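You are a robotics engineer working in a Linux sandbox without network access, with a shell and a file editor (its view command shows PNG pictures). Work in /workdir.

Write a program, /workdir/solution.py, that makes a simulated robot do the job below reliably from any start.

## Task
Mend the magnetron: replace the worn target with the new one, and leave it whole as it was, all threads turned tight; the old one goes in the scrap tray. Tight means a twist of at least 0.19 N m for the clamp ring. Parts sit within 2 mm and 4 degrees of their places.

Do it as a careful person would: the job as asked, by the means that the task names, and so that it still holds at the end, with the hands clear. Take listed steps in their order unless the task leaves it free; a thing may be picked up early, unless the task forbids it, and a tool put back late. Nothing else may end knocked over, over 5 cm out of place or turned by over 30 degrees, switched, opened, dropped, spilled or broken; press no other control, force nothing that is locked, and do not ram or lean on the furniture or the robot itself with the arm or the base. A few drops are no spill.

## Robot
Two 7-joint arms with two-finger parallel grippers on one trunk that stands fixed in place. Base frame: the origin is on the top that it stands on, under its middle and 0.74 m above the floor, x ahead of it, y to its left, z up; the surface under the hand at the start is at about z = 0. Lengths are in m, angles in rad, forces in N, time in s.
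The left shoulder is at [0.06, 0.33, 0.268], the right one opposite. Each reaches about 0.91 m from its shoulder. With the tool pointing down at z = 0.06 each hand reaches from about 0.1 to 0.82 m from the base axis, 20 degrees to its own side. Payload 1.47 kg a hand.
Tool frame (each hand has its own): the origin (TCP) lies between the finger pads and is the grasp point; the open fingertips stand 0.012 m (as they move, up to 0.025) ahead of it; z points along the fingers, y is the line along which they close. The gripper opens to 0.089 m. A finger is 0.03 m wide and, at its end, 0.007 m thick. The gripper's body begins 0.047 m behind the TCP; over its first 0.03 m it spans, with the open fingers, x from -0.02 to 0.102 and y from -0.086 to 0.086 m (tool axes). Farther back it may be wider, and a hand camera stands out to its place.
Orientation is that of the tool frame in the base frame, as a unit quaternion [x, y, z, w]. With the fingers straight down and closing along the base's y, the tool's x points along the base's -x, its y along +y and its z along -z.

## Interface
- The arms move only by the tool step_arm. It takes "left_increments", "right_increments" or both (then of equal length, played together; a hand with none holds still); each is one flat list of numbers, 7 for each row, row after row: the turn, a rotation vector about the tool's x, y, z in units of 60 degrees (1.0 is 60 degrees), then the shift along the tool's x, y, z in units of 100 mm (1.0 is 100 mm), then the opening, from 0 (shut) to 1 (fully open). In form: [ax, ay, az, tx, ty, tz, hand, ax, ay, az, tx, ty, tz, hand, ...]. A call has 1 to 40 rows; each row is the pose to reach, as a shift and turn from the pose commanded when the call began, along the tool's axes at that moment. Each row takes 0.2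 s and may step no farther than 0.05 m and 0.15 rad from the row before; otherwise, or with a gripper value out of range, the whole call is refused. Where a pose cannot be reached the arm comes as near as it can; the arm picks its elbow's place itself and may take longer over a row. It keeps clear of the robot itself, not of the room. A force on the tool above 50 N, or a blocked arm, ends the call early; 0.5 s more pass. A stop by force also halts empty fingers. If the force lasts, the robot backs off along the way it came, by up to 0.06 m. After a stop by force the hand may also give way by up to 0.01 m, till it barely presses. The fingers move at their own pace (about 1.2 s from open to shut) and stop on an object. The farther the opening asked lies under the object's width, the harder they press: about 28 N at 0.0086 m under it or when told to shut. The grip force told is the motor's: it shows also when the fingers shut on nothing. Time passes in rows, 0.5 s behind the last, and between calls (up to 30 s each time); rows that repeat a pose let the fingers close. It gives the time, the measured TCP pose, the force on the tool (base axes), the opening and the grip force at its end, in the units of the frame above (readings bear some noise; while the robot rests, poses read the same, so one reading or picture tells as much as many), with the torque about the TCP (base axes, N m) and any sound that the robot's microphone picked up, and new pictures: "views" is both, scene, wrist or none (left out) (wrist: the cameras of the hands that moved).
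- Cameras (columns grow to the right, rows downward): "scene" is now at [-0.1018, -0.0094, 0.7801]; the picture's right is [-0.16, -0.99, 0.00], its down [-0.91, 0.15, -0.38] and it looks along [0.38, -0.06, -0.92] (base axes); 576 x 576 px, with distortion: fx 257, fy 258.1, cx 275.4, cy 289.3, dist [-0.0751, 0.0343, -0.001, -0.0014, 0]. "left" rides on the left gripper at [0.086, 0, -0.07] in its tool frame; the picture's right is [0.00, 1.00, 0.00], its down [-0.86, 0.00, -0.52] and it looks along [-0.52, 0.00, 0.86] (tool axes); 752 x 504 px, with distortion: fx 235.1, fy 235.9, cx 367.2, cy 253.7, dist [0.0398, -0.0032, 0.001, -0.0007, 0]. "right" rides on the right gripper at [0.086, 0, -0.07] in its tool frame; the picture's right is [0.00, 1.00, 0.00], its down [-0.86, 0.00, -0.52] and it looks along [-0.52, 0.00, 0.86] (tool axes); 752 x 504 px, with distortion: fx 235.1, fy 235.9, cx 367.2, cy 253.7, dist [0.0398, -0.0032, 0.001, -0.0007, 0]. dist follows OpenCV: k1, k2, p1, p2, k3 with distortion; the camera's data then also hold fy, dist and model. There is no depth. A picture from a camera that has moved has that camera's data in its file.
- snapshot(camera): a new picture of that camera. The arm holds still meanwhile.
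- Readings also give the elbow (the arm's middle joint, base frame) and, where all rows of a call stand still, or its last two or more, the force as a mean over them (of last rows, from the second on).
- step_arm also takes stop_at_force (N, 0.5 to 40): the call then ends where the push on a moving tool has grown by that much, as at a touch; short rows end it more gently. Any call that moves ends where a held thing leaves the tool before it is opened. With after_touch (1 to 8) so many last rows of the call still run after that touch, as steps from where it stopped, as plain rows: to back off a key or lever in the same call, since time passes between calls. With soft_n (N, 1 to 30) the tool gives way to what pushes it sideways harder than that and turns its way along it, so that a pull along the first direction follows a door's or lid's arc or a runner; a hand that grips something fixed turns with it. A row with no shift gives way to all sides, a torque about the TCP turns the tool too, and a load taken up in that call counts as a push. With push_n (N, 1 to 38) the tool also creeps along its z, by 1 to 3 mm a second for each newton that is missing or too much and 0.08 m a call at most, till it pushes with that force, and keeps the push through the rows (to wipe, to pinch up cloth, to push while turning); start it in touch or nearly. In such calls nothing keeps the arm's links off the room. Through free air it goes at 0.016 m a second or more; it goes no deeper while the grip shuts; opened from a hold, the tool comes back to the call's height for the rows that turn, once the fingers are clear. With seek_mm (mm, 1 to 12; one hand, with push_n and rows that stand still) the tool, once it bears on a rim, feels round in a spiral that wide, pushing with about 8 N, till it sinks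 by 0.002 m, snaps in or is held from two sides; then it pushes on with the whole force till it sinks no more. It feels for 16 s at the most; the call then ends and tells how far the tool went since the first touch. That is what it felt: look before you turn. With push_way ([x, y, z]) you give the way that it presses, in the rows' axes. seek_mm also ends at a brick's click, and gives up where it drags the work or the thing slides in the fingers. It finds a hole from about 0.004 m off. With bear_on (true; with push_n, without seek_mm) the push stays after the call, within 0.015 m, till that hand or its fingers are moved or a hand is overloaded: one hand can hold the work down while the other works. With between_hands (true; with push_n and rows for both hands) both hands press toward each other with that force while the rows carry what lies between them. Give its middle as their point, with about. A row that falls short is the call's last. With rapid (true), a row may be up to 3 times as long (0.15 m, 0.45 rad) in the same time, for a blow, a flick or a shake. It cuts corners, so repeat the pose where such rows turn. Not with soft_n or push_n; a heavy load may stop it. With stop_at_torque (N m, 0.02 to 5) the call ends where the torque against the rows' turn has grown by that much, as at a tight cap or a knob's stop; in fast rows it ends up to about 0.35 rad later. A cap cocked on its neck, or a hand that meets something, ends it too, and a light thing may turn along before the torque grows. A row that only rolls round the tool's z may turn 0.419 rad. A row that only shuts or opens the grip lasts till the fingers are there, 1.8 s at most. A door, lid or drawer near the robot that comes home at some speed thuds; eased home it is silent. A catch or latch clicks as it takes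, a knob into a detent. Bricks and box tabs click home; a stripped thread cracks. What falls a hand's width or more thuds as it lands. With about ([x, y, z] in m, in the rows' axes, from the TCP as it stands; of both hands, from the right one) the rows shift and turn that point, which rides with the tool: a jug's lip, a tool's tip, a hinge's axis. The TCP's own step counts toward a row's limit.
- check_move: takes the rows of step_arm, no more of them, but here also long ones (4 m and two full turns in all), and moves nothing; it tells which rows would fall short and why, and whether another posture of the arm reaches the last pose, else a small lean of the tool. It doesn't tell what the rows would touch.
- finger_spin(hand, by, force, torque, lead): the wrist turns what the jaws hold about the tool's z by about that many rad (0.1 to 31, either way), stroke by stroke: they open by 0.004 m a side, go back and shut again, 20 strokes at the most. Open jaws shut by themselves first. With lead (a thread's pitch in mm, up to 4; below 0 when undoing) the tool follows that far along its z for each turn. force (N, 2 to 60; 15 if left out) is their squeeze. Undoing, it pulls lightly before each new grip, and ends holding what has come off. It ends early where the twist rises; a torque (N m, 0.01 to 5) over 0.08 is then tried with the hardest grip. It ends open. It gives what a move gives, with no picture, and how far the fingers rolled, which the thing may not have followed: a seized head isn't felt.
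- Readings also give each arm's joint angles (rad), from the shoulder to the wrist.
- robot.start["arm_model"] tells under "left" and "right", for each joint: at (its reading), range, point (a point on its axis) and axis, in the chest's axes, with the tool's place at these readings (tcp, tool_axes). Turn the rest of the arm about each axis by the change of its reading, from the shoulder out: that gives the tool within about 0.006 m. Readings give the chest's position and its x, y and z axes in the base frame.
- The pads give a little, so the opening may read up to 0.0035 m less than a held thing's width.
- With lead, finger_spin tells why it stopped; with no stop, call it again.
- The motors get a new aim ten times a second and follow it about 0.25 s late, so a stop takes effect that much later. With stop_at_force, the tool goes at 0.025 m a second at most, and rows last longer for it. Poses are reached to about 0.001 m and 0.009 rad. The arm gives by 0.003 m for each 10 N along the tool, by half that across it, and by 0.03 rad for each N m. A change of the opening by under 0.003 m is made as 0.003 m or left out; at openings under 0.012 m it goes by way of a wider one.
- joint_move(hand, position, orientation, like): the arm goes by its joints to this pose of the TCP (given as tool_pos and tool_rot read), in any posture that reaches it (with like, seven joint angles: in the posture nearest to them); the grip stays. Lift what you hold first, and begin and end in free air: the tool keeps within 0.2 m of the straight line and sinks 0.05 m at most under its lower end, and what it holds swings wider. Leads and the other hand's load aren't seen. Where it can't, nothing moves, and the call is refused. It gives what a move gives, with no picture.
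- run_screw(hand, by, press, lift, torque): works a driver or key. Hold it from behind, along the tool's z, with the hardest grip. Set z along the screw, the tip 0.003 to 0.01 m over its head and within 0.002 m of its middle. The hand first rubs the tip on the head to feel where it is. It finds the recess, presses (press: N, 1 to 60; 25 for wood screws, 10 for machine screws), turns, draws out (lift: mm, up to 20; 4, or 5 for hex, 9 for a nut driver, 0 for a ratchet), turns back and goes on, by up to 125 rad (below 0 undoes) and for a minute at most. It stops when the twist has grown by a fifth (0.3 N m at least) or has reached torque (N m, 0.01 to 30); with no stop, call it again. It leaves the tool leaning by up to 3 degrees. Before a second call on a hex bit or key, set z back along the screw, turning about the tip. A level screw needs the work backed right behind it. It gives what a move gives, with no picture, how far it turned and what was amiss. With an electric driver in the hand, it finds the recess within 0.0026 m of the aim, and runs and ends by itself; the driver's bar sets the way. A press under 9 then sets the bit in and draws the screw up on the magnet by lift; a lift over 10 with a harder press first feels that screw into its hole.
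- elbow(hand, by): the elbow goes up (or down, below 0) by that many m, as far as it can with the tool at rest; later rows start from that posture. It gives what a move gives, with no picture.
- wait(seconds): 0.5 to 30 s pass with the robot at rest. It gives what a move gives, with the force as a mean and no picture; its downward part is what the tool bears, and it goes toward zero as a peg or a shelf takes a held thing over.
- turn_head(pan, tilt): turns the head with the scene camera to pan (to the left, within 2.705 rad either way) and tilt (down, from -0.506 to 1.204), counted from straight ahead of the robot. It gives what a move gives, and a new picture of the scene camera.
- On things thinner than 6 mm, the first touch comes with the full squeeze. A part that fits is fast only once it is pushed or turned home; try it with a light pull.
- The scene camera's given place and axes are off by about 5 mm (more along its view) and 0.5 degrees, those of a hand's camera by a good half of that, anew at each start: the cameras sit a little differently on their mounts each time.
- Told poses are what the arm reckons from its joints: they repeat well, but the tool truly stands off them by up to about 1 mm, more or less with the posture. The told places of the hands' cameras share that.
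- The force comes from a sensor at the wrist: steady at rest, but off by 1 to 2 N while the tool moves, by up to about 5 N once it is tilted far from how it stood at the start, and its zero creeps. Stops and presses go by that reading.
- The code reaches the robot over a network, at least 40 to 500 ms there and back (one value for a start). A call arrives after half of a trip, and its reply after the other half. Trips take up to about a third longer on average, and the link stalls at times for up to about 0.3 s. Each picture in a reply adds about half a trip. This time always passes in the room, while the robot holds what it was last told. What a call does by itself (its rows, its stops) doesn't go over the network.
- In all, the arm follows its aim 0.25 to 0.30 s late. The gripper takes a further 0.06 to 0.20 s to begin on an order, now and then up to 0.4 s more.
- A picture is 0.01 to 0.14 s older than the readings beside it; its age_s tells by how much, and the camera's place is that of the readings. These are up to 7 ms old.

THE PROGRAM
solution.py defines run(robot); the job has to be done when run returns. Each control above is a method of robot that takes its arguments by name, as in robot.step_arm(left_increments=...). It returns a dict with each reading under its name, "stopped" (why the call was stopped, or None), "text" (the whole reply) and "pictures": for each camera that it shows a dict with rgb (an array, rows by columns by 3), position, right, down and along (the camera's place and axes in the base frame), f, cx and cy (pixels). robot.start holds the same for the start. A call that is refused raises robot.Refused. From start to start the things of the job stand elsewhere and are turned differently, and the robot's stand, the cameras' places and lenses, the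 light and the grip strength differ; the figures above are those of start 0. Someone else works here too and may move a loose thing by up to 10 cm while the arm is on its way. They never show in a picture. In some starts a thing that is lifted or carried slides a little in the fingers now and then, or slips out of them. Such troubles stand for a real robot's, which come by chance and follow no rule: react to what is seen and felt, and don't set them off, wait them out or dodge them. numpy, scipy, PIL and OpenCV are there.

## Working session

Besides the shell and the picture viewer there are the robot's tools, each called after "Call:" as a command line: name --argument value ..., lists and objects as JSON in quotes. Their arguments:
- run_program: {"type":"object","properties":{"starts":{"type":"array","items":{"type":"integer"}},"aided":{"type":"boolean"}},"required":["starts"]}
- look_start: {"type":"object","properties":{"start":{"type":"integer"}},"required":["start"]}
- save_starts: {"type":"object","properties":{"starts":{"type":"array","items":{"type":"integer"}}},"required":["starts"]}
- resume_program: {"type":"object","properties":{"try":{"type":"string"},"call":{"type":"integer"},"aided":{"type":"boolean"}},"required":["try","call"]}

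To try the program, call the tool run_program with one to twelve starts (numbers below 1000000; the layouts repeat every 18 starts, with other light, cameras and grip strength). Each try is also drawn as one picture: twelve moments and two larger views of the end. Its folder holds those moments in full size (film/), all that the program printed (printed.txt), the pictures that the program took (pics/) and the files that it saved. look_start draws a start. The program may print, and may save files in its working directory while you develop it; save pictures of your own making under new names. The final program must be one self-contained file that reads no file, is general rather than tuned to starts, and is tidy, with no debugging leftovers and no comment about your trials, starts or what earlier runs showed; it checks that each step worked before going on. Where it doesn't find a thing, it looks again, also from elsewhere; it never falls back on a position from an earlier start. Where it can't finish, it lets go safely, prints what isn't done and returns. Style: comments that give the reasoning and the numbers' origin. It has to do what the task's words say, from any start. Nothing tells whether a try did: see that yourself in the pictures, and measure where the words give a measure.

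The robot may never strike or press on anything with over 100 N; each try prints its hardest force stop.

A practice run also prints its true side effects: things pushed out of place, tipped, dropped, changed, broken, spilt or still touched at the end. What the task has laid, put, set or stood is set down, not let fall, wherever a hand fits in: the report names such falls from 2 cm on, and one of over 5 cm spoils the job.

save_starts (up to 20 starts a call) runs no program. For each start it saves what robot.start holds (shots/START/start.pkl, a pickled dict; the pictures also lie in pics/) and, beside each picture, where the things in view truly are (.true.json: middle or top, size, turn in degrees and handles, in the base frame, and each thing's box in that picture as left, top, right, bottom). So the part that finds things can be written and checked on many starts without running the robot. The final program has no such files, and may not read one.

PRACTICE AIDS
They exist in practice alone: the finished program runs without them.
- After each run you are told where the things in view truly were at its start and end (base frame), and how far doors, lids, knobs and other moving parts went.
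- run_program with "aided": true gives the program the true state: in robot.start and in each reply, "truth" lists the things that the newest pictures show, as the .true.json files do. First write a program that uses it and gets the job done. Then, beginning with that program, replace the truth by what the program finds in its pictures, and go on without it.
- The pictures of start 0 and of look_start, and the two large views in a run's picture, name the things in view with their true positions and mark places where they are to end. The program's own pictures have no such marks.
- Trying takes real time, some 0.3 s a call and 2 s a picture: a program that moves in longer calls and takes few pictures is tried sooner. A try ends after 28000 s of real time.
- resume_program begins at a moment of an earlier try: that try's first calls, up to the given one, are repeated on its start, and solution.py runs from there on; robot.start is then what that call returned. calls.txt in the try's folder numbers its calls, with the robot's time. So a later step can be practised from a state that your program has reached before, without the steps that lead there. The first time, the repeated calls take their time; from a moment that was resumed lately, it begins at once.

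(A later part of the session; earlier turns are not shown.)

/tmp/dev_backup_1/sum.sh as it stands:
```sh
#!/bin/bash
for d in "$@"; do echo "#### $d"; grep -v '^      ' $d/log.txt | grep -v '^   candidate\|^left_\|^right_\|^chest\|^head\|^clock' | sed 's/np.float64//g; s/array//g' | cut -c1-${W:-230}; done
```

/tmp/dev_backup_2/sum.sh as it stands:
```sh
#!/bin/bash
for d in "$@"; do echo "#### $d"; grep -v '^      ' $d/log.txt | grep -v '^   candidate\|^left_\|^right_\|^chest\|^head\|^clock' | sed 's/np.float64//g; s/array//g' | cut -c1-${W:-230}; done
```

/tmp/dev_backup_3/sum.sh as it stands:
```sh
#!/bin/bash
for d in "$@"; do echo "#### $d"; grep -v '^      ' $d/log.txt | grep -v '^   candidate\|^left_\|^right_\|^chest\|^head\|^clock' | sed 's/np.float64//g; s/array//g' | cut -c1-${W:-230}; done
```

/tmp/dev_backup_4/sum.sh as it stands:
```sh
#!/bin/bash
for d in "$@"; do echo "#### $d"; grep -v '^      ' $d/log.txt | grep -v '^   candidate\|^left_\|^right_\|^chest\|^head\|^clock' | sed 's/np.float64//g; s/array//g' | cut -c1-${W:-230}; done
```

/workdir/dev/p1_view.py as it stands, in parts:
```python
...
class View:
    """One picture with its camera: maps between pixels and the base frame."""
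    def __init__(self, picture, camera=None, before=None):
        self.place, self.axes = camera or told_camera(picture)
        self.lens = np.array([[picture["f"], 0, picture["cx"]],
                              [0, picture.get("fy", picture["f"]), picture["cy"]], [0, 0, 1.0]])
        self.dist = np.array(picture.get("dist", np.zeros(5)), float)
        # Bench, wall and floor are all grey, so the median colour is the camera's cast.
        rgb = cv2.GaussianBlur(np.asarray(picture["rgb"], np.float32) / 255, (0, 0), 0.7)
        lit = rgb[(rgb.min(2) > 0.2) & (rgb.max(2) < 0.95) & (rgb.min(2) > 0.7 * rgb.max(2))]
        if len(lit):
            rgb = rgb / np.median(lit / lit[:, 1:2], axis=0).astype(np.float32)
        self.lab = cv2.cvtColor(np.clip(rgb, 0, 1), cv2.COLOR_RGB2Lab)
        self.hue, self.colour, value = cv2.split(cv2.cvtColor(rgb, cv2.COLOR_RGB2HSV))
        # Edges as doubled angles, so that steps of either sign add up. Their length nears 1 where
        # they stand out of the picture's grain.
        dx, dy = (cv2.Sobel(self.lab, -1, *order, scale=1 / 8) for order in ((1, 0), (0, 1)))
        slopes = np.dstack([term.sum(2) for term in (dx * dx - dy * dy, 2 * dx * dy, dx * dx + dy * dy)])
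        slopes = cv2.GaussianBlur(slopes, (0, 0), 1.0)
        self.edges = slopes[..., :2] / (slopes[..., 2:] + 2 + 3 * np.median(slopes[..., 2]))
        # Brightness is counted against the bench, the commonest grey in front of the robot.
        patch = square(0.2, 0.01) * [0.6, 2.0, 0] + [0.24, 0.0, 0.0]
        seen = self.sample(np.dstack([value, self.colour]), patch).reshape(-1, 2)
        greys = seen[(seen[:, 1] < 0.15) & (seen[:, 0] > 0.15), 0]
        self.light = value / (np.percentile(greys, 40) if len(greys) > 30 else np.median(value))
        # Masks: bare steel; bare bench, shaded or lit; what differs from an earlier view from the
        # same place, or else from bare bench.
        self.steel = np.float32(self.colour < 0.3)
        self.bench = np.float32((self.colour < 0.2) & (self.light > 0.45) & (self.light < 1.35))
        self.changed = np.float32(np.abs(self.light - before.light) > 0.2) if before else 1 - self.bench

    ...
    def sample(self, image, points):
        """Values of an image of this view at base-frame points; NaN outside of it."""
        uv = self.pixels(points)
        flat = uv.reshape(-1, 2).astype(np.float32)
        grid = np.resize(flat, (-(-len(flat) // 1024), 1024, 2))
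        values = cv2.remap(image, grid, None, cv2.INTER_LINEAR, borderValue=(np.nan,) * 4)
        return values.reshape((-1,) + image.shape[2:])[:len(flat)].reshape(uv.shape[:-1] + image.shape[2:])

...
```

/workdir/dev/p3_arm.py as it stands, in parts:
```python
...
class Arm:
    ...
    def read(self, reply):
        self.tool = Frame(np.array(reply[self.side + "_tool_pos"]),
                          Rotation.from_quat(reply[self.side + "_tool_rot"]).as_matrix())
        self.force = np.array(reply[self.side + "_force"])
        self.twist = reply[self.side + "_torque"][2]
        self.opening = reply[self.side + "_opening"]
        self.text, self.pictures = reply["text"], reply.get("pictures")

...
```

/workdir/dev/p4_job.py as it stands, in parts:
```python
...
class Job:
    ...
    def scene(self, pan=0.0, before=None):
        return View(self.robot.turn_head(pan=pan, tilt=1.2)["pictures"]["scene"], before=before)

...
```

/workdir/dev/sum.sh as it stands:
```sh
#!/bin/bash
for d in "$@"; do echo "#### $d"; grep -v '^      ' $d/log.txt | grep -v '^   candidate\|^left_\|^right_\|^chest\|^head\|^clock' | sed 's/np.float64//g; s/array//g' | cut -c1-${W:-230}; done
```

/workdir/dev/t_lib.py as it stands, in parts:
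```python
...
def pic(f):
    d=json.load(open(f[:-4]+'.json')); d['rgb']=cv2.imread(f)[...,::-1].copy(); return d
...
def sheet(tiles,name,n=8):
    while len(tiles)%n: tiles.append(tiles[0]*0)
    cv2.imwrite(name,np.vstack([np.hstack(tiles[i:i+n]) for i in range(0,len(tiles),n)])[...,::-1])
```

```bash
cd /workdir; ls runs/023_start21 | head -30; ls runs/023_start21/pics | head -30; grep -n "TROUBLE" runs/023_start21/log.txt | head -3; sed -n 1,80p runs/023_start21/log.txt | cut -c1-220 | grep -v check | tail -30; cat dev/dbg.py
```

```text
calls.txt
dump_032.pkl
dump_034.pkl
dump_055.pkl
dump_083.pkl
dump_087.pkl
dump_103.pkl
dump_107.pkl
dump_140.pkl
dump_152.pkl
dump_156.pkl
dump_168.pkl
dump_240.pkl
dump_248.pkl
dump_277.pkl
dump_285.pkl
dump_388.pkl
dump_413.pkl
dump_471.pkl
dump_475.pkl
dump_483.pkl
dump_511.pkl
dump_523.pkl
dump_527.pkl
dump_537.pkl
dump_542.pkl
dump_590.pkl
dump_594.pkl
dump_615.pkl
dump_623.pkl
000_left.json
000_left.png
000_right.json
000_right.png
000_scene.json
000_scene.png
005_left.json
005_left.png
010_right.json
010_right.png
014_scene.json
014_scene.png
038_right.json
038_right.png
041_right.json
041_right.png
068_right.json
068_right.png
091_scene.json
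091_scene.png
098_right.json
098_right.png
103_right.json
103_right.png
108_right.json
108_right.png
113_right.json
113_right.png
126_right.json
126_right.png
75:!! TROUBLE Lost('the shield slipped out of the fingers') TRUE@-1 [0.15, 0.199, 0.127] yaw -90.0 tilt 0
144:!! TROUBLE Short('the right arm falls short') 
300:!! TROUBLE Trouble('the shield is nowhere in sight') 
      #41 t=65.3 r [149.8 200.1 169.1] e [-0.1  0.1  0.1] yaw -105 tilt [0.  0.2] F [0.3 0.2 0.1] Tz 0.0 op 0.0769 0.0 
      #42 t=68.3 r [149.9 200.  126.2] e [ 0.  -0.   0.2] yaw -105 tilt [0.  0.2] F [ 0.3 -0.6  0. ] Tz 0.0 op 0.0769 0.1 {'stop_at_force': 5}
      #43 t=70.1 r [149.9 199.9 125.7] e [ 0.  -0.1 -0.3] yaw -105 tilt [0. 0.] F [ 0.1 -0.7  0.3] Tz -0.03 op 0.0577 27.8 
      #44 t=71.8 r [149.9 200.  125.7] e [ 0.  -0.  -0.3] yaw -105 tilt [0. 0.] F [ 0.4 -0.2  0.2] Tz 0.01 op 0.0887 0.0 
      #45 t=73.0 r [150.1 199.9 169.2] e [ 0.2 -0.1  0.2] yaw -105 tilt [0.  0.2] F [-0.1 -0.1 -0.1] Tz 0.0 op 0.0887 0.1 
      #46 t=77.7 r [149.7 200.2 168.8] e [-0.2  0.2 -0.2] yaw 15 tilt [-0.1 -0.2] F [ 0.2 -0.3  0.3] Tz 0.01 op 0.076 0.1 
      #47 t=80.6 r [150.2 199.8 125.7] e [ 0.3 -0.2 -0.3] yaw 15 tilt [-0.1 -0.2] F [-0.1  0.   0.3] Tz 0.01 op 0.076 0.0 {'stop_at_force': 5}
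      #48 t=82.6 r [149.8 199.9 125.7] e [-0.1 -0.1 -0.3] yaw 15 tilt [-0.1 -0.2] F [-0.1  0.1  0.3] Tz 0.02 op 0.0577 27.7 
      #49 t=84.4 r [149.7 199.9 125.6] e [-0.2 -0.1 -0.4] yaw 15 tilt [-0.1 -0.1] F [-0.1  0.   0.2] Tz 0.0 op 0.0887 0.0 
      #50 t=85.5 r [149.9 200.  169.5] e [ 0.  -0.   0.5] yaw 15 tilt [-0.1 -0.1] F [ 0.2 -0.1  0. ] Tz 0.0 op 0.0887 0.0 
      #51 t=88.6 r [149.7 199.9 169.1] e [-0.2 -0.1  0.1] yaw -45 tilt [-0.1  0.1] F [-0.1 -0.3 -0.2] Tz 0.0 op 0.076 0.1 
      #52 t=91.6 r [150.  199.7 125.8] e [ 0.1 -0.3 -0.2] yaw -45 tilt [-0.1  0.1] F [-0.1  0.1  0.2] Tz -0.01 op 0.076 0.0 {'stop_at_force': 5}
      #53 t=93.5 r [149.8 200.  126.2] e [-0.1 -0.   0.2] yaw -45 tilt [-0.1  0.1] F [-0.3 -0.2  0.2] Tz 0.03 op 0.058 27.6 
      #54 t=95.2 r [149.8 200.  126.2] e [-0.1 -0.   0.2] yaw -45 tilt [-0.1  0.1] F [ 0.  -0.3  0.4] Tz 0.0 op 0.0883 0.1 
axis by touch [149.9 199.9  -1.1] [ 0.  0. -0.] [-105.  -45.   15.]
      #55 t=96.2 r [149.8 200.  126.2] e [-0.1 -0.   0.2] yaw -45 tilt [-0.1  0.1] F [ 0.  -0.2  0.4] Tz 0.0 op 0.0883 0.1 {'views': 'wrist'}
   measure shield 0.79 [149.3 200.6 107.5] [-0.3  0.3] TRUE@0 [0.15, 0.2, 0.11] yaw -90.0 tilt 0
bias shield [-0.9 -0.   1.4]
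== [('shield', 'mh'), ('clamp ring', 'mh'), ('worn target', 'm'), ('new target', '')]
      #56 t=97.6 r [149.4 199.8 169.3] e [-0.5 -0.2  0.3] yaw -45 tilt [-0.1  0.1] F [ 0.  -0.5  0. ] Tz 0.0 op 0.0883 0.0 
      #57 t=99.1 r [149.6 199.9 169. ] e [-0.3 -0.  -0. ] yaw -45 tilt [-0.1 -0.3] F [-0.3  0.1  0.4] Tz 0.0 op 0.0763 0.1 
      #58 t=102.1 r [150.3 200.3 125.6] e [ 0.4  0.4 -0.4] yaw -45 tilt [-0.1  0.1] F [-0.3 -0.1  0.3] Tz -0.01 op 0.0763 0.0 {'stop_at_force': 5}
      #59 t=104.0 r [149.9 200.1 125.8] e [ 0.   0.2 -0.2] yaw -45 tilt [-0.1  0. ] F [0.9 1.8 0.2] Tz -0.1 op 0.058 27.3 
      #60 t=106.0 r [149.6 199.6 141.9] e [-0.3 -0.3 -0.1] yaw -45 tilt [-0.1  0. ] F [-0.6 -0.7 -2.5] Tz -0.01 op 0.058 27.3  HELD shield [ 0.7  0.1 15.9] tilt 0 heard: pop
      #62 t=110.2 r [358.8 -59.3 103.2] e [-1.2  0.7  1.1] yaw 30 tilt [ 0.3 -0.1] F [-0.1  0.3  0. ] Tz -0.01 op 0.0096 1.7  stopped in row 15 (right hand): the held thing left the tool; the commanded pose is now the me
!! TROUBLE Lost('the shield slipped out of the fingers') TRUE@-1 [0.15, 0.199, 0.127] yaw -90.0 tilt 0
      #63 t=111.3 r [359.  -59.5 103.1] e [ 0.2 -0.2 -0.1] yaw 30 tilt [ 0.3 -0.2] F [-0.4 -0.2  0.2] Tz 0.0 op 0.022 0.0 
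      #64 t=114.0 r [358.4 -58.2 173.2] e [-0.4  1.1 -0. ] yaw 30 tilt [ 0.3 -0.2] F [-0.1 -0.6 -0.1] Tz -0.01 op 0.022 0.2 
      #66 t=117.0 r [ 359.3 -329.4  419.8] e [-0.8  0.5 -0.2] yaw 0 tilt [ 0.2 -0.1] F [ 0.1 -0.2  0. ] Tz 0.01 op 0.022 0.0 
      #67 t=120.7 r [ 366.  -329.9  437.5] e [0. 0. 0.] yaw 0 tilt [ 0.  -0.1] F [-0.2 -0.1 -0.1] Tz 0.01 op 0.022 0.0 {'swing': [-0.003, -0.501, 0.003, 1.902, 0.0, 1.74, 0.0]}
np.set_printoptions(precision=4, suppress=True, linewidth=250)
FAULTS = 0
_log = open('log.txt', 'w'); _truth = {}; _calls = [0]
def log(*a): print(*a, file=_log, flush=True)
def mm(v): return (np.asarray(v)*1000).round(1)
_names = {'shield': 'ground shield'}
def true(part):
    n = getattr(part, 'name', part); t = _truth.get(_names.get(n, n))
    return t and 'TRUE@%d %s yaw %s tilt %s' % (t['call'] - _calls[0], t['centre'], t['yaw'], t.get('tilt'))
_last = {}
def dump(part, tag):
    import pickle
    t = _truth.get(_names.get(part.name, part.name))
    if _last:
        pickle.dump(dict(_last, part=part.name, place=part.place, axis=part.axis, truth=t, tag=tag, mounted=part.mounted), open('dump_%03d.pkl' % _calls[0], 'wb'))
def debug(robot, job):
    rng = np.random.default_rng(int(abs(robot.start["left_tool_pos"][0]) * 1e6 + robot.start["pictures"]["scene"]["f"] * 100))
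    left = [FAULTS]
    def fault(k):
        arm = job.arm
        if not left[0] or arm is None or arm.hold is None: return None
        key = arm.side + '_increments'; v = np.array(k[key]).reshape(-1, 7)
        pos = arm.aim.place + (v[:, 3:6] * 0.1) @ arm.aim.axes.T
        if len(v) < 5 or apart(pos[0], pos[-1]) < 0.08 or rng.random() > (0.12 if arm.hold.part.astray else 0.45): return None
        n = rng.integers(len(v) // 4, len(v) - 1); v = v[:n + 4]; v[n:, 6] = (arm.hold.width + 0.008) / OPEN
        left[0] -= 1
        log('FAULT', arm.hold.part.name, 'at', mm(pos[n]))
        return {key: v.ravel().tolist()}
    def wrap(name):
        f = getattr(robot, name)
        def g(*a, **k):
            bad = fault(k) if name == 'step_arm' else None
            r = f(*a, **(bad or k)); _calls[0] += 1
            if bad: r = dict(r, stopped='the held thing left the tool')
            for t in r.get('truth', []): _truth[t['name']] = dict(t, call=_calls[0])
            if name in ('snapshot', 'turn_head'): log('      #%d' % _calls[0], name, k)
            return r
        setattr(robot, name, g)
    for n in ('step_arm', 'snapshot', 'check_move', 'joint_move', 'turn_head', 'wait'): wrap(n)
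def show(s, r, opt):
    extra = [l[:230] for l in r['text'].split('\n') if not l.startswith(('left_', 'right_', 'chest', 'head', 'clock', 'left joints', 'right joints', 'truth'))]
    A = s.tool.axes
    t = s.hold and _truth.get(_names.get(s.hold.part.name, s.hold.part.name))
    if t and t['call'] == _calls[0]: extra.insert(0, 'HELD %s %s tilt %s' % (s.hold.part.name, mm(A.T @ (np.array(t['centre']) - s.tool.place)), t['tilt']))
    log('      #%d t=%.1f' % (_calls[0], r['clock']), s.side[0], mm(s.tool.place), 'e', mm(s.tool.place-s.pose[:3]), 'yaw %.0f' % np.degrees(np.arctan2(A[0, 1], -A[1, 1])), 'tilt', np.degrees(A[:2, 2]).round(1), 'F', s.force, 'Tz', s.twist, 'op', s.opening, r[s.side+'_gripper_force'], opt or '', *extra)
```

```bash
cd /workdir; ls runs/023_start21 | grep -v dump; python3 - <<'E'
import cv2,numpy as np
a=cv2.imread('runs/023_start21/pics/014_scene.png'); b=cv2.imread('runs/023_start21/pics/091_scene.png')
cv2.imwrite('/tmp/a.png',cv2.resize(np.hstack([a,b]),None,fx=1.6,fy=1.6,interpolation=cv2.INTER_CUBIC))
E
sed -n 60,70p runs/023_start21/calls.txt | cut -c1-250; cat runs/023_start21/printed.txt | tail; ls runs/023_start21/film
```

```text
calls.txt
film
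film.png
log.txt
pics
printed.txt
solution.py
60 106.0 s step_arm
61 106.2 s check_move
62 110.2 s step_arm
63 111.3 s step_arm
64 114.0 s step_arm
65 114.2 s check_move
66 117.0 s step_arm
67 120.7 s joint_move
68 120.9 s check_move
69 122.0 s step_arm
70 123.0 s joint_move
           ~~~~~~~~~~~~~~^^^^^^^^^^^^^^^^^
  File "solution.py", line 931, in view_over
    arm.travel(*way)
    ~~~~~~~~~~^^^^^^
  File "solution.py", line 634, in travel
    stopped = self.move(*poses, **options)
  File "solution.py", line 621, in move
    raise Short("the %s arm falls short" % self.side)
<run_path>.Short: the right arm falls short
Stopped: the right arm falls short. Not done: scrapping the worn target, fitting the new target, tightening the clamp ring on it, pressing the shield home.
00_0s.png
01_50s.png
02_104s.png
03_216s.png
04_350s.png
05_558s.png
06_806s.png
07_1014s.png
08_1231s.png
09_1548s.png
10_1802s.png
11_2185s.png
```

View /tmp/a.png

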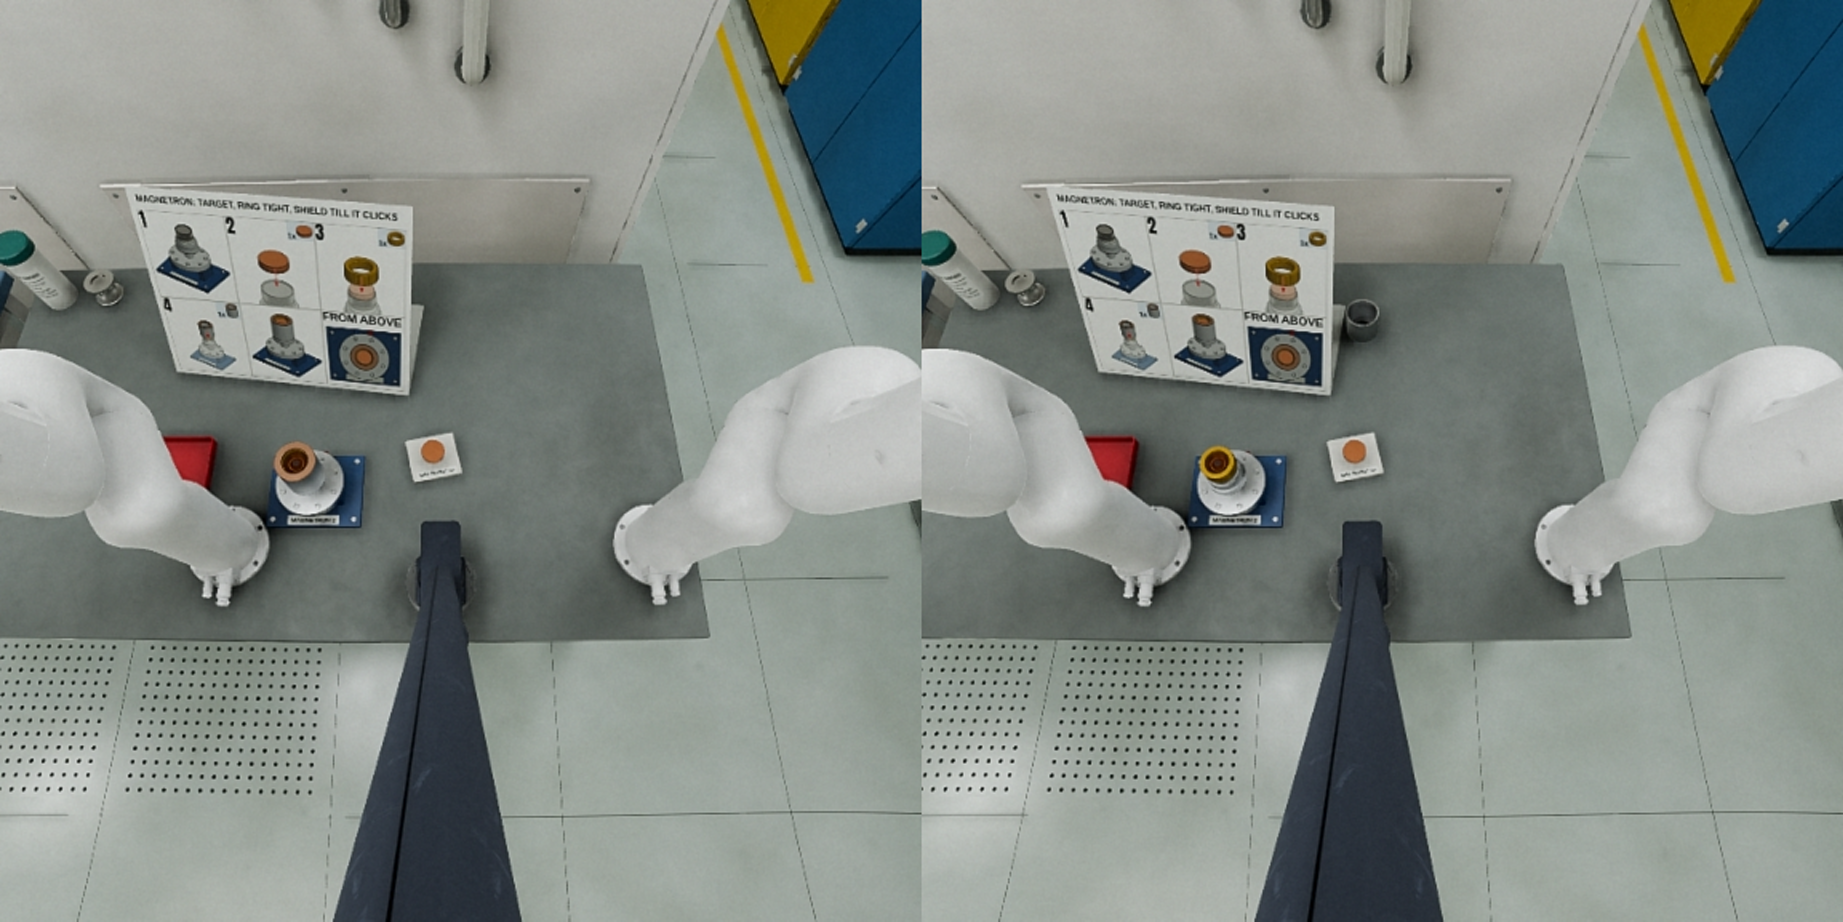

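```bash
cd /workdir; W=260 dev/sum.sh runs/023_start28 | grep -v 'measure\|hold \[\|^leaflet\|^found\|^axis\|^bias\|^==' | sed 's/np.float32//g' | head -60; ls shots | head -30
```

```text
#### runs/023_start28
tray 0.9986836910247803 [0.194 0.252 0.   ] 0.0 TRUE@-9 [0.19, 0.24, 0.011] yaw -90.0 tilt 0
   sight shield 0.74 [ 300.  -120.2   23.6] tilt 1 to -138 TRUE@0 [0.3, -0.12, 0.025] yaw -10.0 tilt 0
ring free after 3.0000000000000004
!! TROUBLE Lost('the clamp ring slipped out of the fingers') TRUE@0 [0.412, 0.155, 0.009] yaw -92.0 tilt 180
   guesses [([405.1, 165.1, 9.0], 0.69, -1), ([408.7, 166.9, 24.5], 0.5, 0)] TRUE@0 [0.412, 0.155, 0.009] yaw -92.0 tilt 180
   sight clamp ring 0.68 [413.  156.3   8.5] tilt 178 to -1 TRUE@0 [0.412, 0.155, 0.009] yaw -92.0 tilt 180
   plan right cost 0.6 [408.  165.3  25.4] [-60. -60.  30.] width 0.049 False
   plan right cost 0.8 [411.4 162.2  28.6] [105.  30. -60.] width 0.049 True
   sight clamp ring 0.80 [411.9 155.9   7.9] tilt 180 to -92 TRUE@0 [0.412, 0.155, 0.009] yaw -92.0 tilt 180
   sight clamp ring 0.40 [412.5 147.5  -5.4] tilt 162 to 114 TRUE@0 [0.412, 0.155, 0.009] yaw -92.0 tilt 180
!! TROUBLE Trouble('the clamp ring has been moved') 
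   plan right cost 2.2 [395.4 186.1  25.4] [-30. -60.  30.] width 0.049 True
   sight clamp ring 0.21 [410.8 159.3  21. ] tilt 23 to 140 TRUE@0 [0.412, 0.155, 0.009] yaw -92.0 tilt 180
!! TROUBLE Lost('the clamp ring is not where it was') TRUE@0 [0.412, 0.155, 0.009] yaw -92.0 tilt 180
   guesses [([405.1, 165.1, 9.0], 0.71, -1), ([408.7, 166.9, 24.5], 0.5, 0)] TRUE@0 [0.412, 0.155, 0.009] yaw -92.0 tilt 180
   sight clamp ring 0.69 [412.8 156.4   9.1] tilt 178 to 18 TRUE@0 [0.412, 0.155, 0.009] yaw -92.0 tilt 180
   plan right cost 1.5 [414.3 161.8  28.6] [ 75.  30. -60.] width 0.049 False
   plan right cost 1.6 [402.8 156.3  25.4] [  0. -60.  30.] width 0.049 True
   sight clamp ring 0.63 [413.3 154.4  10.7] tilt 170 to -30 TRUE@0 [0.412, 0.155, 0.009] yaw -92.0 tilt 180
   sight clamp ring 0.73 [412.8 154.4  11.6] tilt 173 to -63 TRUE@0 [0.412, 0.155, 0.009] yaw -92.0 tilt 180
   sight clamp ring 0.44 [300.8 161.9  21.6] tilt 90 to -106 TRUE@0 [0.302, 0.162, 0.025] yaw -15.0 tilt 90
   plan right cost 0.6 [296.4 145.1  29.5] [ 74. -60.  30.] width 0.049 True
   sight clamp ring 0.81 [302.7 163.3  25.9] tilt 89 to 75 TRUE@0 [0.302, 0.162, 0.025] yaw -15.0 tilt 90
!! TROUBLE Trouble('the clamp ring has been moved') 
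   plan right cost 0.6 [307.3 180.4  33.7] [ 75.  30. -60.] width 0.049 True
   sight clamp ring 0.38 [301.8 162.9  21.9] tilt 94 to -97 TRUE@0 [0.302, 0.162, 0.025] yaw -15.0 tilt 90
!! TROUBLE Trouble('the clamp ring has been moved') 
   plan right cost 3.6 [300.3 145.9  29.5] [ 83. -60.  30.] width 0.049 True
   sight clamp ring 0.81 [302.9 163.   26.3] tilt 89 to 75 TRUE@0 [0.302, 0.162, 0.025] yaw -15.0 tilt 90
!! TROUBLE Trouble('the clamp ring has been moved') 
   plan right cost 3.6 [307.5 180.2  33.7] [ 75.  30. -60.] width 0.049 True
   sight clamp ring 0.39 [302.4 162.4  22.5] tilt 90 to -105 TRUE@0 [0.302, 0.162, 0.025] yaw -15.0 tilt 90
!! TROUBLE Trouble('the clamp ring has been moved') 
   plan right cost 4.3 [302.9 164.1  37.4] [-15.   0.   0.] width 0.018 True
   sight clamp ring 0.84 [305.1 161.9  26.1] tilt 89 to -105 TRUE@0 [0.302, 0.162, 0.025] yaw -15.0 tilt 90
   sight clamp ring 0.90 [304.9 161.5  26.3] tilt 90 to -105 TRUE@0 [0.302, 0.162, 0.025] yaw -15.0 tilt 90
   sight clamp ring 0.95 [344.9 201.1  25.1] tilt 90 to -90 TRUE@0 [0.342, 0.201, 0.025] yaw 0.0 tilt 90
   plan right cost 1.3 [344.  180.8  29.5] [ 90. -60.  30.] width 0.049 True
   sight clamp ring 0.85 [343.  201.3  26.1] tilt 89 to 90 TRUE@0 [0.342, 0.201, 0.025] yaw 0.0 tilt 90
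!! TROUBLE Trouble('the clamp ring has been moved') 
   plan right cost 0.1 [343.1 219.1  33.7] [ 90.  30. -60.] width 0.049 False
   plan left cost 0.8 [343.1 222.2  29.5] [-90. -60.  30.] width 0.049 True
   sight clamp ring 0.88 [342.4 201.8  20.1] tilt 91 to -90 TRUE@0 [0.342, 0.201, 0.025] yaw 0.0 tilt 90
!! TROUBLE Trouble('the clamp ring has been moved') 
   plan left cost 3.1 [342.4 185.3  33.7] [-90.  30. -60.] width 0.049 True
   sight clamp ring 0.90 [342.5 203.6  24. ] tilt 91 to -90 TRUE@0 [0.342, 0.201, 0.025] yaw 0.0 tilt 90
   sight clamp ring 0.88 [342.2 203.9  23.9] tilt 91 to -90 TRUE@0 [0.342, 0.201, 0.025] yaw 0.0 tilt 90
!! TROUBLE Short('the left arm falls short') 
   sight clamp ring 1.00 [318.8 120.9   3.3] tilt 1 to 132 TRUE@0 [0.319, 0.12, 0.009] yaw 125.0 tilt 0
   plan left cost 0.0 [318.1 120.9  25.7] [-45.   0.   0.] width 0.049 True
   sight clamp ring 0.08 [304.4 202.9 -69. ] tilt 101 to -166 TRUE@0 [0.354, 0.161, 0.009] yaw 129.0 tilt 0
!! TROUBLE Lost('the clamp ring is not where it was') TRUE@0 [0.354, 0.161, 0.009] yaw 129.0 tilt 0
   guesses [([350.1, 169.9, 9.0], 0.83, 1), ([350.0, 180.0, 9.0], 0.57, 1), ([339.4, 169.7, 9.0], 0.42, 1)] TRUE@0 [0.354, 0.161, 0.009] yaw 129.0 tilt 0
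   sight clamp ring 0.86 [355.6 161.2   7.2] tilt 1 to -154 TRUE@0 [0.354, 0.161, 0.009] yaw 129.0 tilt 0
   plan right cost 0.5 [356.4 161.8  25.7] [30.  0.  0.] width 0.049 True
   sight clamp ring 0.88 [355.5 161.5   7.5] tilt 2 to -145 TRUE@0 [0.354, 0.161, 0.009] yaw 129.0 tilt 0
   sight clamp ring 0.81 [354.9 161.3   8.4] tilt 1 to -129 TRUE@0 [0.354, 0.161, 0.009] yaw 129.0 tilt 0
   sight clamp ring 0.86 [361.4 200.6   7.5] tilt 1 to -148 TRUE@0 [0.36, 0.2, 0.009] yaw 131.0 tilt 0
   plan right cost 1.5 [150.    0.6 145.2] [45.  0.  0.] width 0.038 True
0
1
10
11
12
13
14
15
16
17
2
3
4
5
6
7
8
9
```

```bash
cd /workdir; W=260 dev/sum.sh runs/023_start28 | grep -v 'measure\|hold \[\|^leaflet\|^found\|^axis\|^bias\|^==' | sed 's/np.float32//g' | sed -n 60,95p; grep -n "dump\|sight worn" runs/023_start28/log.txt | head -20;  ls runs/023_start28 | grep dump | head -60 | tr '\n' ' '
```

```text
   plan right cost 1.5 [150.    0.6 145.2] [45.  0.  0.] width 0.038 True
FAULT worn target at [187.9 220.6 102.5]
!! TROUBLE Lost('the worn target slipped out of the fingers') TRUE@0 [0.187, 0.208, 0.009] yaw -134.0 tilt 0
   guesses [([186.1, 218.6, 5.0], 0.71, 1), ([185.9, 221.2, 5.0], 0.68, 1), ([178.3, 218.3, 5.0], 0.55, 1), ([178.5, 221.5, 5.0], 0.46, 1), ([326.5, -97.4, 19.0], 0.36, 0), ([189.8, 260.9, 19.0], 0.27, 0)] TRUE@0 [0.187, 0.208, 0.009] yaw -134.0 tilt 0
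   sight worn target 0.84 [187.6 208.5   6.7] tilt 2 to -99 TRUE@0 [0.187, 0.208, 0.009] yaw -134.0 tilt 0
   plan right cost 4.6 [188.1 209.7  31.2] [90.  0.  0.] width 0.038 True
   sight worn target 0.90 [187.3 209.3   7.2] tilt 2 to -72 TRUE@0 [0.187, 0.208, 0.009] yaw -134.0 tilt 0
   sight worn target 0.78 [187.1 209.6   9.3] tilt 2 to -110 TRUE@0 [0.187, 0.208, 0.009] yaw -134.0 tilt 0
   sight worn target 0.94 [300.2 100.9   3.4] tilt 4 to 28 TRUE@0 [0.298, 0.1, 0.005] yaw 166.0 tilt 0
   plan right cost 0.0 [301.2 101.4  28.5] [30.  0.  0.] width 0.038 True
   sight worn target 0.96 [300.3 100.8   3.4] tilt 4 to 27 TRUE@0 [0.298, 0.1, 0.005] yaw 166.0 tilt 0
   sight worn target 0.78 [300.6 100.8   4.8] tilt 2 to -0 TRUE@0 [0.298, 0.1, 0.005] yaw 166.0 tilt 0
FAULT worn target at [211.8 226.8  83.5]
!! TROUBLE Lost('the worn target slipped out of the fingers') TRUE@0 [0.209, 0.206, 0.009] yaw 148.0 tilt 0
   guesses [([209.3, 213.9, 5.0], 0.71, 1), ([209.4, 221.2, 5.0], 0.55, 1), ([326.5, -97.4, 19.0], 0.36, 0), ([332.3, -97.9, 19.0], 0.26, 0)] TRUE@0 [0.209, 0.206, 0.009] yaw 148.0 tilt 0
   sight worn target 0.81 [209.  206.4   5.8] tilt 2 to -91 TRUE@0 [0.209, 0.206, 0.009] yaw 148.0 tilt 0
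   plan right cost 4.8 [209.9 208.   31.2] [0. 0. 0.] width 0.038 True
   sight worn target 0.85 [210.2 206.6   6.3] tilt 3 to -4 TRUE@0 [0.209, 0.206, 0.009] yaw 148.0 tilt 0
   sight worn target 0.80 [210.  206.5   8.2] tilt 2 to 167 TRUE@0 [0.209, 0.206, 0.009] yaw 148.0 tilt 0
!! TROUBLE Lost("the worn target can't be got at") TRUE@0 [0.208, 0.207, 0.009] yaw 148.0 tilt 0
   guesses [([209.3, 218.6, 5.0], 0.71, 1), ([204.7, 221.2, 5.0], 0.62, 1), ([326.5, -97.4, 19.0], 0.36, 0)] TRUE@0 [0.208, 0.207, 0.009] yaw 148.0 tilt 0
   sight worn target 0.76 [208.9 207.    6.3] tilt 2 to -102 TRUE@0 [0.208, 0.207, 0.009] yaw 148.0 tilt 0
   plan right cost 7.8 [209.6 208.4  31.2] [0. 0. 0.] width 0.038 True
   sight worn target 0.82 [209.6 207.5   6.4] tilt 3 to -11 TRUE@0 [0.208, 0.207, 0.009] yaw 148.0 tilt 0
   sight worn target 0.81 [210.1 207.3   8.6] tilt 2 to 173 TRUE@0 [0.208, 0.207, 0.009] yaw 148.0 tilt 0
!! TROUBLE Lost("the worn target can't be got at") TRUE@0 [0.208, 0.207, 0.009] yaw 148.0 tilt 0
   guesses [([209.3, 218.6, 5.0], 0.72, 1), ([204.7, 221.2, 5.0], 0.67, 1), ([326.5, -97.4, 19.0], 0.36, 0), ([332.3, -97.9, 19.0], 0.25, 0)] TRUE@0 [0.208, 0.207, 0.009] yaw 148.0 tilt 0
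   sight worn target 0.12 [316.3 -97.5  33.1] tilt 90 to 88 TRUE@0 [0.208, 0.207, 0.009] yaw 148.0 tilt 0
   guesses [([209.3, 218.6, 5.0], 0.72, 1), ([204.7, 221.2, 5.0], 0.67, 1), ([205.1, 217.7, 5.0], 0.37, 1), ([177.2, 240.0, 5.0], 0.34, 1), ([80.0, -219.4, 5.0], 0.34, 1), ([183.6, 242.7, 5.0], 0.33, 1)] TRUE@0 [0.208, 0.207, 0.009] yaw 148.0 tilt 0
   sight worn target 0.25 [200.5 222.9  14.3] tilt 15 to -64 TRUE@0 [0.208, 0.207, 0.009] yaw 148.0 tilt 0
   guesses [([209.3, 218.6, 5.0], 0.72, 1), ([210.0, 205.0, 5.0], 0.72, 1), ([204.7, 221.2, 5.0], 0.67, 1), ([214.1, 211.7, 19.0], 0.47, 0), ([205.1, 217.7, 5.0], 0.37, 1), ([80.0, -219.4, 5.0], 0.34, 1)] TRUE@0 [0.208, 0.207, 0.009] yaw 148.0 tilt 0
   guesses [([208.9, 208.9, 5.0], 0.8, 1), ([209.3, 218.6, 5.0], 0.72, 1), ([210.0, 205.0, 5.0], 0.72, 1), ([204.7, 221.2, 5.0], 0.67, 1), ([454.6, -343.4, 19.0], 0.59, 0), ([454.0, -345.3, 19.0], 0.58, 0)] TRUE@0 [0.208, 0.207, 0.009] yaw 148.0 tilt 0
   guesses [([208.9, 208.9, 5.0], 0.8, 1), ([209.3, 218.6, 5.0], 0.72, 1), ([210.0, 205.0, 5.0], 0.72, 1), ([204.7, 221.2, 5.0], 0.67, 1), ([472.6, -382.3, 19.0], 0.49, 0), ([214.1, 211.7, 19.0], 0.47, 0)] TRUE@0 [0.208, 0.207, 0.009] yaw 148.0 tilt 0
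   guesses [([208.9, 208.9, 5.0], 0.8, 1), ([209.3, 218.6, 5.0], 0.72, 1), ([210.0, 205.0, 5.0], 0.72, 1), ([204.7, 221.2, 5.0], 0.67, 1), ([214.1, 211.7, 19.0], 0.47, 0), ([205.1, 217.7, 5.0], 0.37, 1)] TRUE@0 [0.208, 0.207, 0.009] yaw 148.0 tilt 0
   guesses [([205.7, 209.5, 5.0], 0.83, 1), ([208.9, 208.9, 5.0], 0.8, 1), ([209.3, 218.6, 5.0], 0.72, 1), ([210.0, 205.0, 5.0], 0.72, 1), ([204.7, 221.2, 5.0], 0.67, 1), ([214.1, 211.7, 19.0], 0.47, 0)] TRUE@0 [0.208, 0.207, 0.009] yaw 148.0 tilt 0
   sight worn target 1.00 [  97.5 -216.3   23.1] tilt 6 to 47 TRUE@0 [0.208, 0.207, 0.009] yaw 148.0 tilt 0
485:   sight worn target 0.84 [187.6 208.5   6.7] tilt 2 to -99 TRUE@0 [0.187, 0.208, 0.009] yaw -134.0 tilt 0
493:   sight worn target 0.90 [187.3 209.3   7.2] tilt 2 to -72 TRUE@0 [0.187, 0.208, 0.009] yaw -134.0 tilt 0
496:   sight worn target 0.78 [187.1 209.6   9.3] tilt 2 to -110 TRUE@0 [0.187, 0.208, 0.009] yaw -134.0 tilt 0
510:   sight worn target 0.94 [300.2 100.9   3.4] tilt 4 to 28 TRUE@0 [0.298, 0.1, 0.005] yaw 166.0 tilt 0
518:   sight worn target 0.96 [300.3 100.8   3.4] tilt 4 to 27 TRUE@0 [0.298, 0.1, 0.005] yaw 166.0 tilt 0
521:   sight worn target 0.78 [300.6 100.8   4.8] tilt 2 to -0 TRUE@0 [0.298, 0.1, 0.005] yaw 166.0 tilt 0
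549:   sight worn target 0.81 [209.  206.4   5.8] tilt 2 to -91 TRUE@0 [0.209, 0.206, 0.009] yaw 148.0 tilt 0
557:   sight worn target 0.85 [210.2 206.6   6.3] tilt 3 to -4 TRUE@0 [0.209, 0.206, 0.009] yaw 148.0 tilt 0
560:   sight worn target 0.80 [210.  206.5   8.2] tilt 2 to 167 TRUE@0 [0.209, 0.206, 0.009] yaw 148.0 tilt 0
583:   sight worn target 0.76 [208.9 207.    6.3] tilt 2 to -102 TRUE@0 [0.208, 0.207, 0.009] yaw 148.0 tilt 0
591:   sight worn target 0.82 [209.6 207.5   6.4] tilt 3 to -11 TRUE@0 [0.208, 0.207, 0.009] yaw 148.0 tilt 0
594:   sight worn target 0.81 [210.1 207.3   8.6] tilt 2 to 173 TRUE@0 [0.208, 0.207, 0.009] yaw 148.0 tilt 0
617:   sight worn target 0.12 [316.3 -97.5  33.1] tilt 90 to 88 TRUE@0 [0.208, 0.207, 0.009] yaw 148.0 tilt 0
626:   sight worn target 0.25 [200.5 222.9  14.3] tilt 15 to -64 TRUE@0 [0.208, 0.207, 0.009] yaw 148.0 tilt 0
652:   sight worn target 1.00 [  97.5 -216.3   23.1] tilt 6 to 47 TRUE@0 [0.208, 0.207, 0.009] yaw 148.0 tilt 0
667:   sight worn target 0.27 [231.1 278.3  46.2] tilt 14 to -131 TRUE@0 [0.208, 0.207, 0.009] yaw 148.0 tilt 0
673:   sight worn target 0.00 [242.9  86.8  19.6] tilt 109 to -7 TRUE@0 [0.208, 0.207, 0.009] yaw 148.0 tilt 0
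684:   sight worn target 0.00 [245.7  53.6  21.3] tilt 91 to 2 TRUE@0 [0.208, 0.207, 0.009] yaw 148.0 tilt 0
690:   sight worn target 0.00 [242.2  28.2  21.7] tilt 105 to 14 TRUE@0 [0.208, 0.207, 0.009] yaw 148.0 tilt 0
716:   sight worn target 0.13 [ 320.6 -110.1   22.8] tilt 18 to -43 TRUE@0 [0.208, 0.207, 0.009] yaw 148.0 tilt 0
dump_032.pkl dump_034.pkl dump_055.pkl dump_068.pkl dump_073.pkl dump_1018.pkl dump_1030.pkl dump_1042.pkl dump_1085.pkl dump_1106.pkl dump_1111.pkl dump_1113.pkl dump_1133.pkl dump_1137.pkl dump_1149.pkl dump_1157.pkl dump_1161.pkl dump_1173.pkl dump_1194.pkl dump_1206.pkl dump_1220.pkl dump_1253.pkl dump_1261.pkl dump_1265.pkl dump_1286.pkl dump_1298.pkl dump_1314.pkl dump_1322.pkl dump_1326.pkl dump_1337.pkl dump_1341.pkl dump_1349.pkl dump_1354.pkl dump_1356.pkl dump_1375.pkl dump_1387.pkl dump_1399.pkl dump_1403.pkl dump_141.pkl dump_1411.pkl dump_1419.pkl dump_1423.pkl dump_1444.pkl dump_1456.pkl dump_1468.pkl dump_148.pkl dump_1480.pkl dump_1488.pkl dump_1492.pkl dump_150.pkl dump_1500.pkl dump_1504.pkl dump_1515.pkl dump_160.pkl dump_177.pkl dump_184.pkl dump_186.pkl dump_199.pkl dump_206.pkl dump_216.pkl 
```

```bash
cd /workdir; ls shots/0 shots/0/pics; cat > /tmp/t1.py <<'E'
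exec(open('/workdir/dev/t_lib.py').read())
tiles=[]
for k in range(18):
    p=pic(glob.glob('shots/%d/pics/*scene.png'%k)[0]); v=View(p)
    xs=np.arange(0.8,-0.3,-0.003); ys=np.arange(0.9,-0.9,-0.003)
    X,Y=np.meshgrid(xs,ys,indexing='ij'); P=np.stack([X,Y,0*X],-1)
    im=np.nan_to_num(v.sample(p['rgb'].astype(np.float32),P)).astype(np.uint8).copy()
    for x in (0.53,0.0,-0.1): r=int((0.8-x)/0.003); im[r,::4]=(255,0,0)
    for y in (-0.6,-0.4,0.4,0.6): c=int((0.9-y)/0.003); im[::4,c]=(0,0,255)
    cv2.putText(im,str(k),(5,25),0,0.8,(255,255,0),2)
    tiles.append(im)
sheet(tiles[:9],'/tmp/a.png',3); sheet(tiles[9:],'/tmp/b.png',3)
E
python3 /tmp/t1.py
```

```text
shots/0:
pics
start.pkl

shots/0/pics:
000_left.json
000_left.png
000_left.true.json
000_right.json
000_right.png
000_right.true.json
000_scene.json
000_scene.png
000_scene.true.json
```

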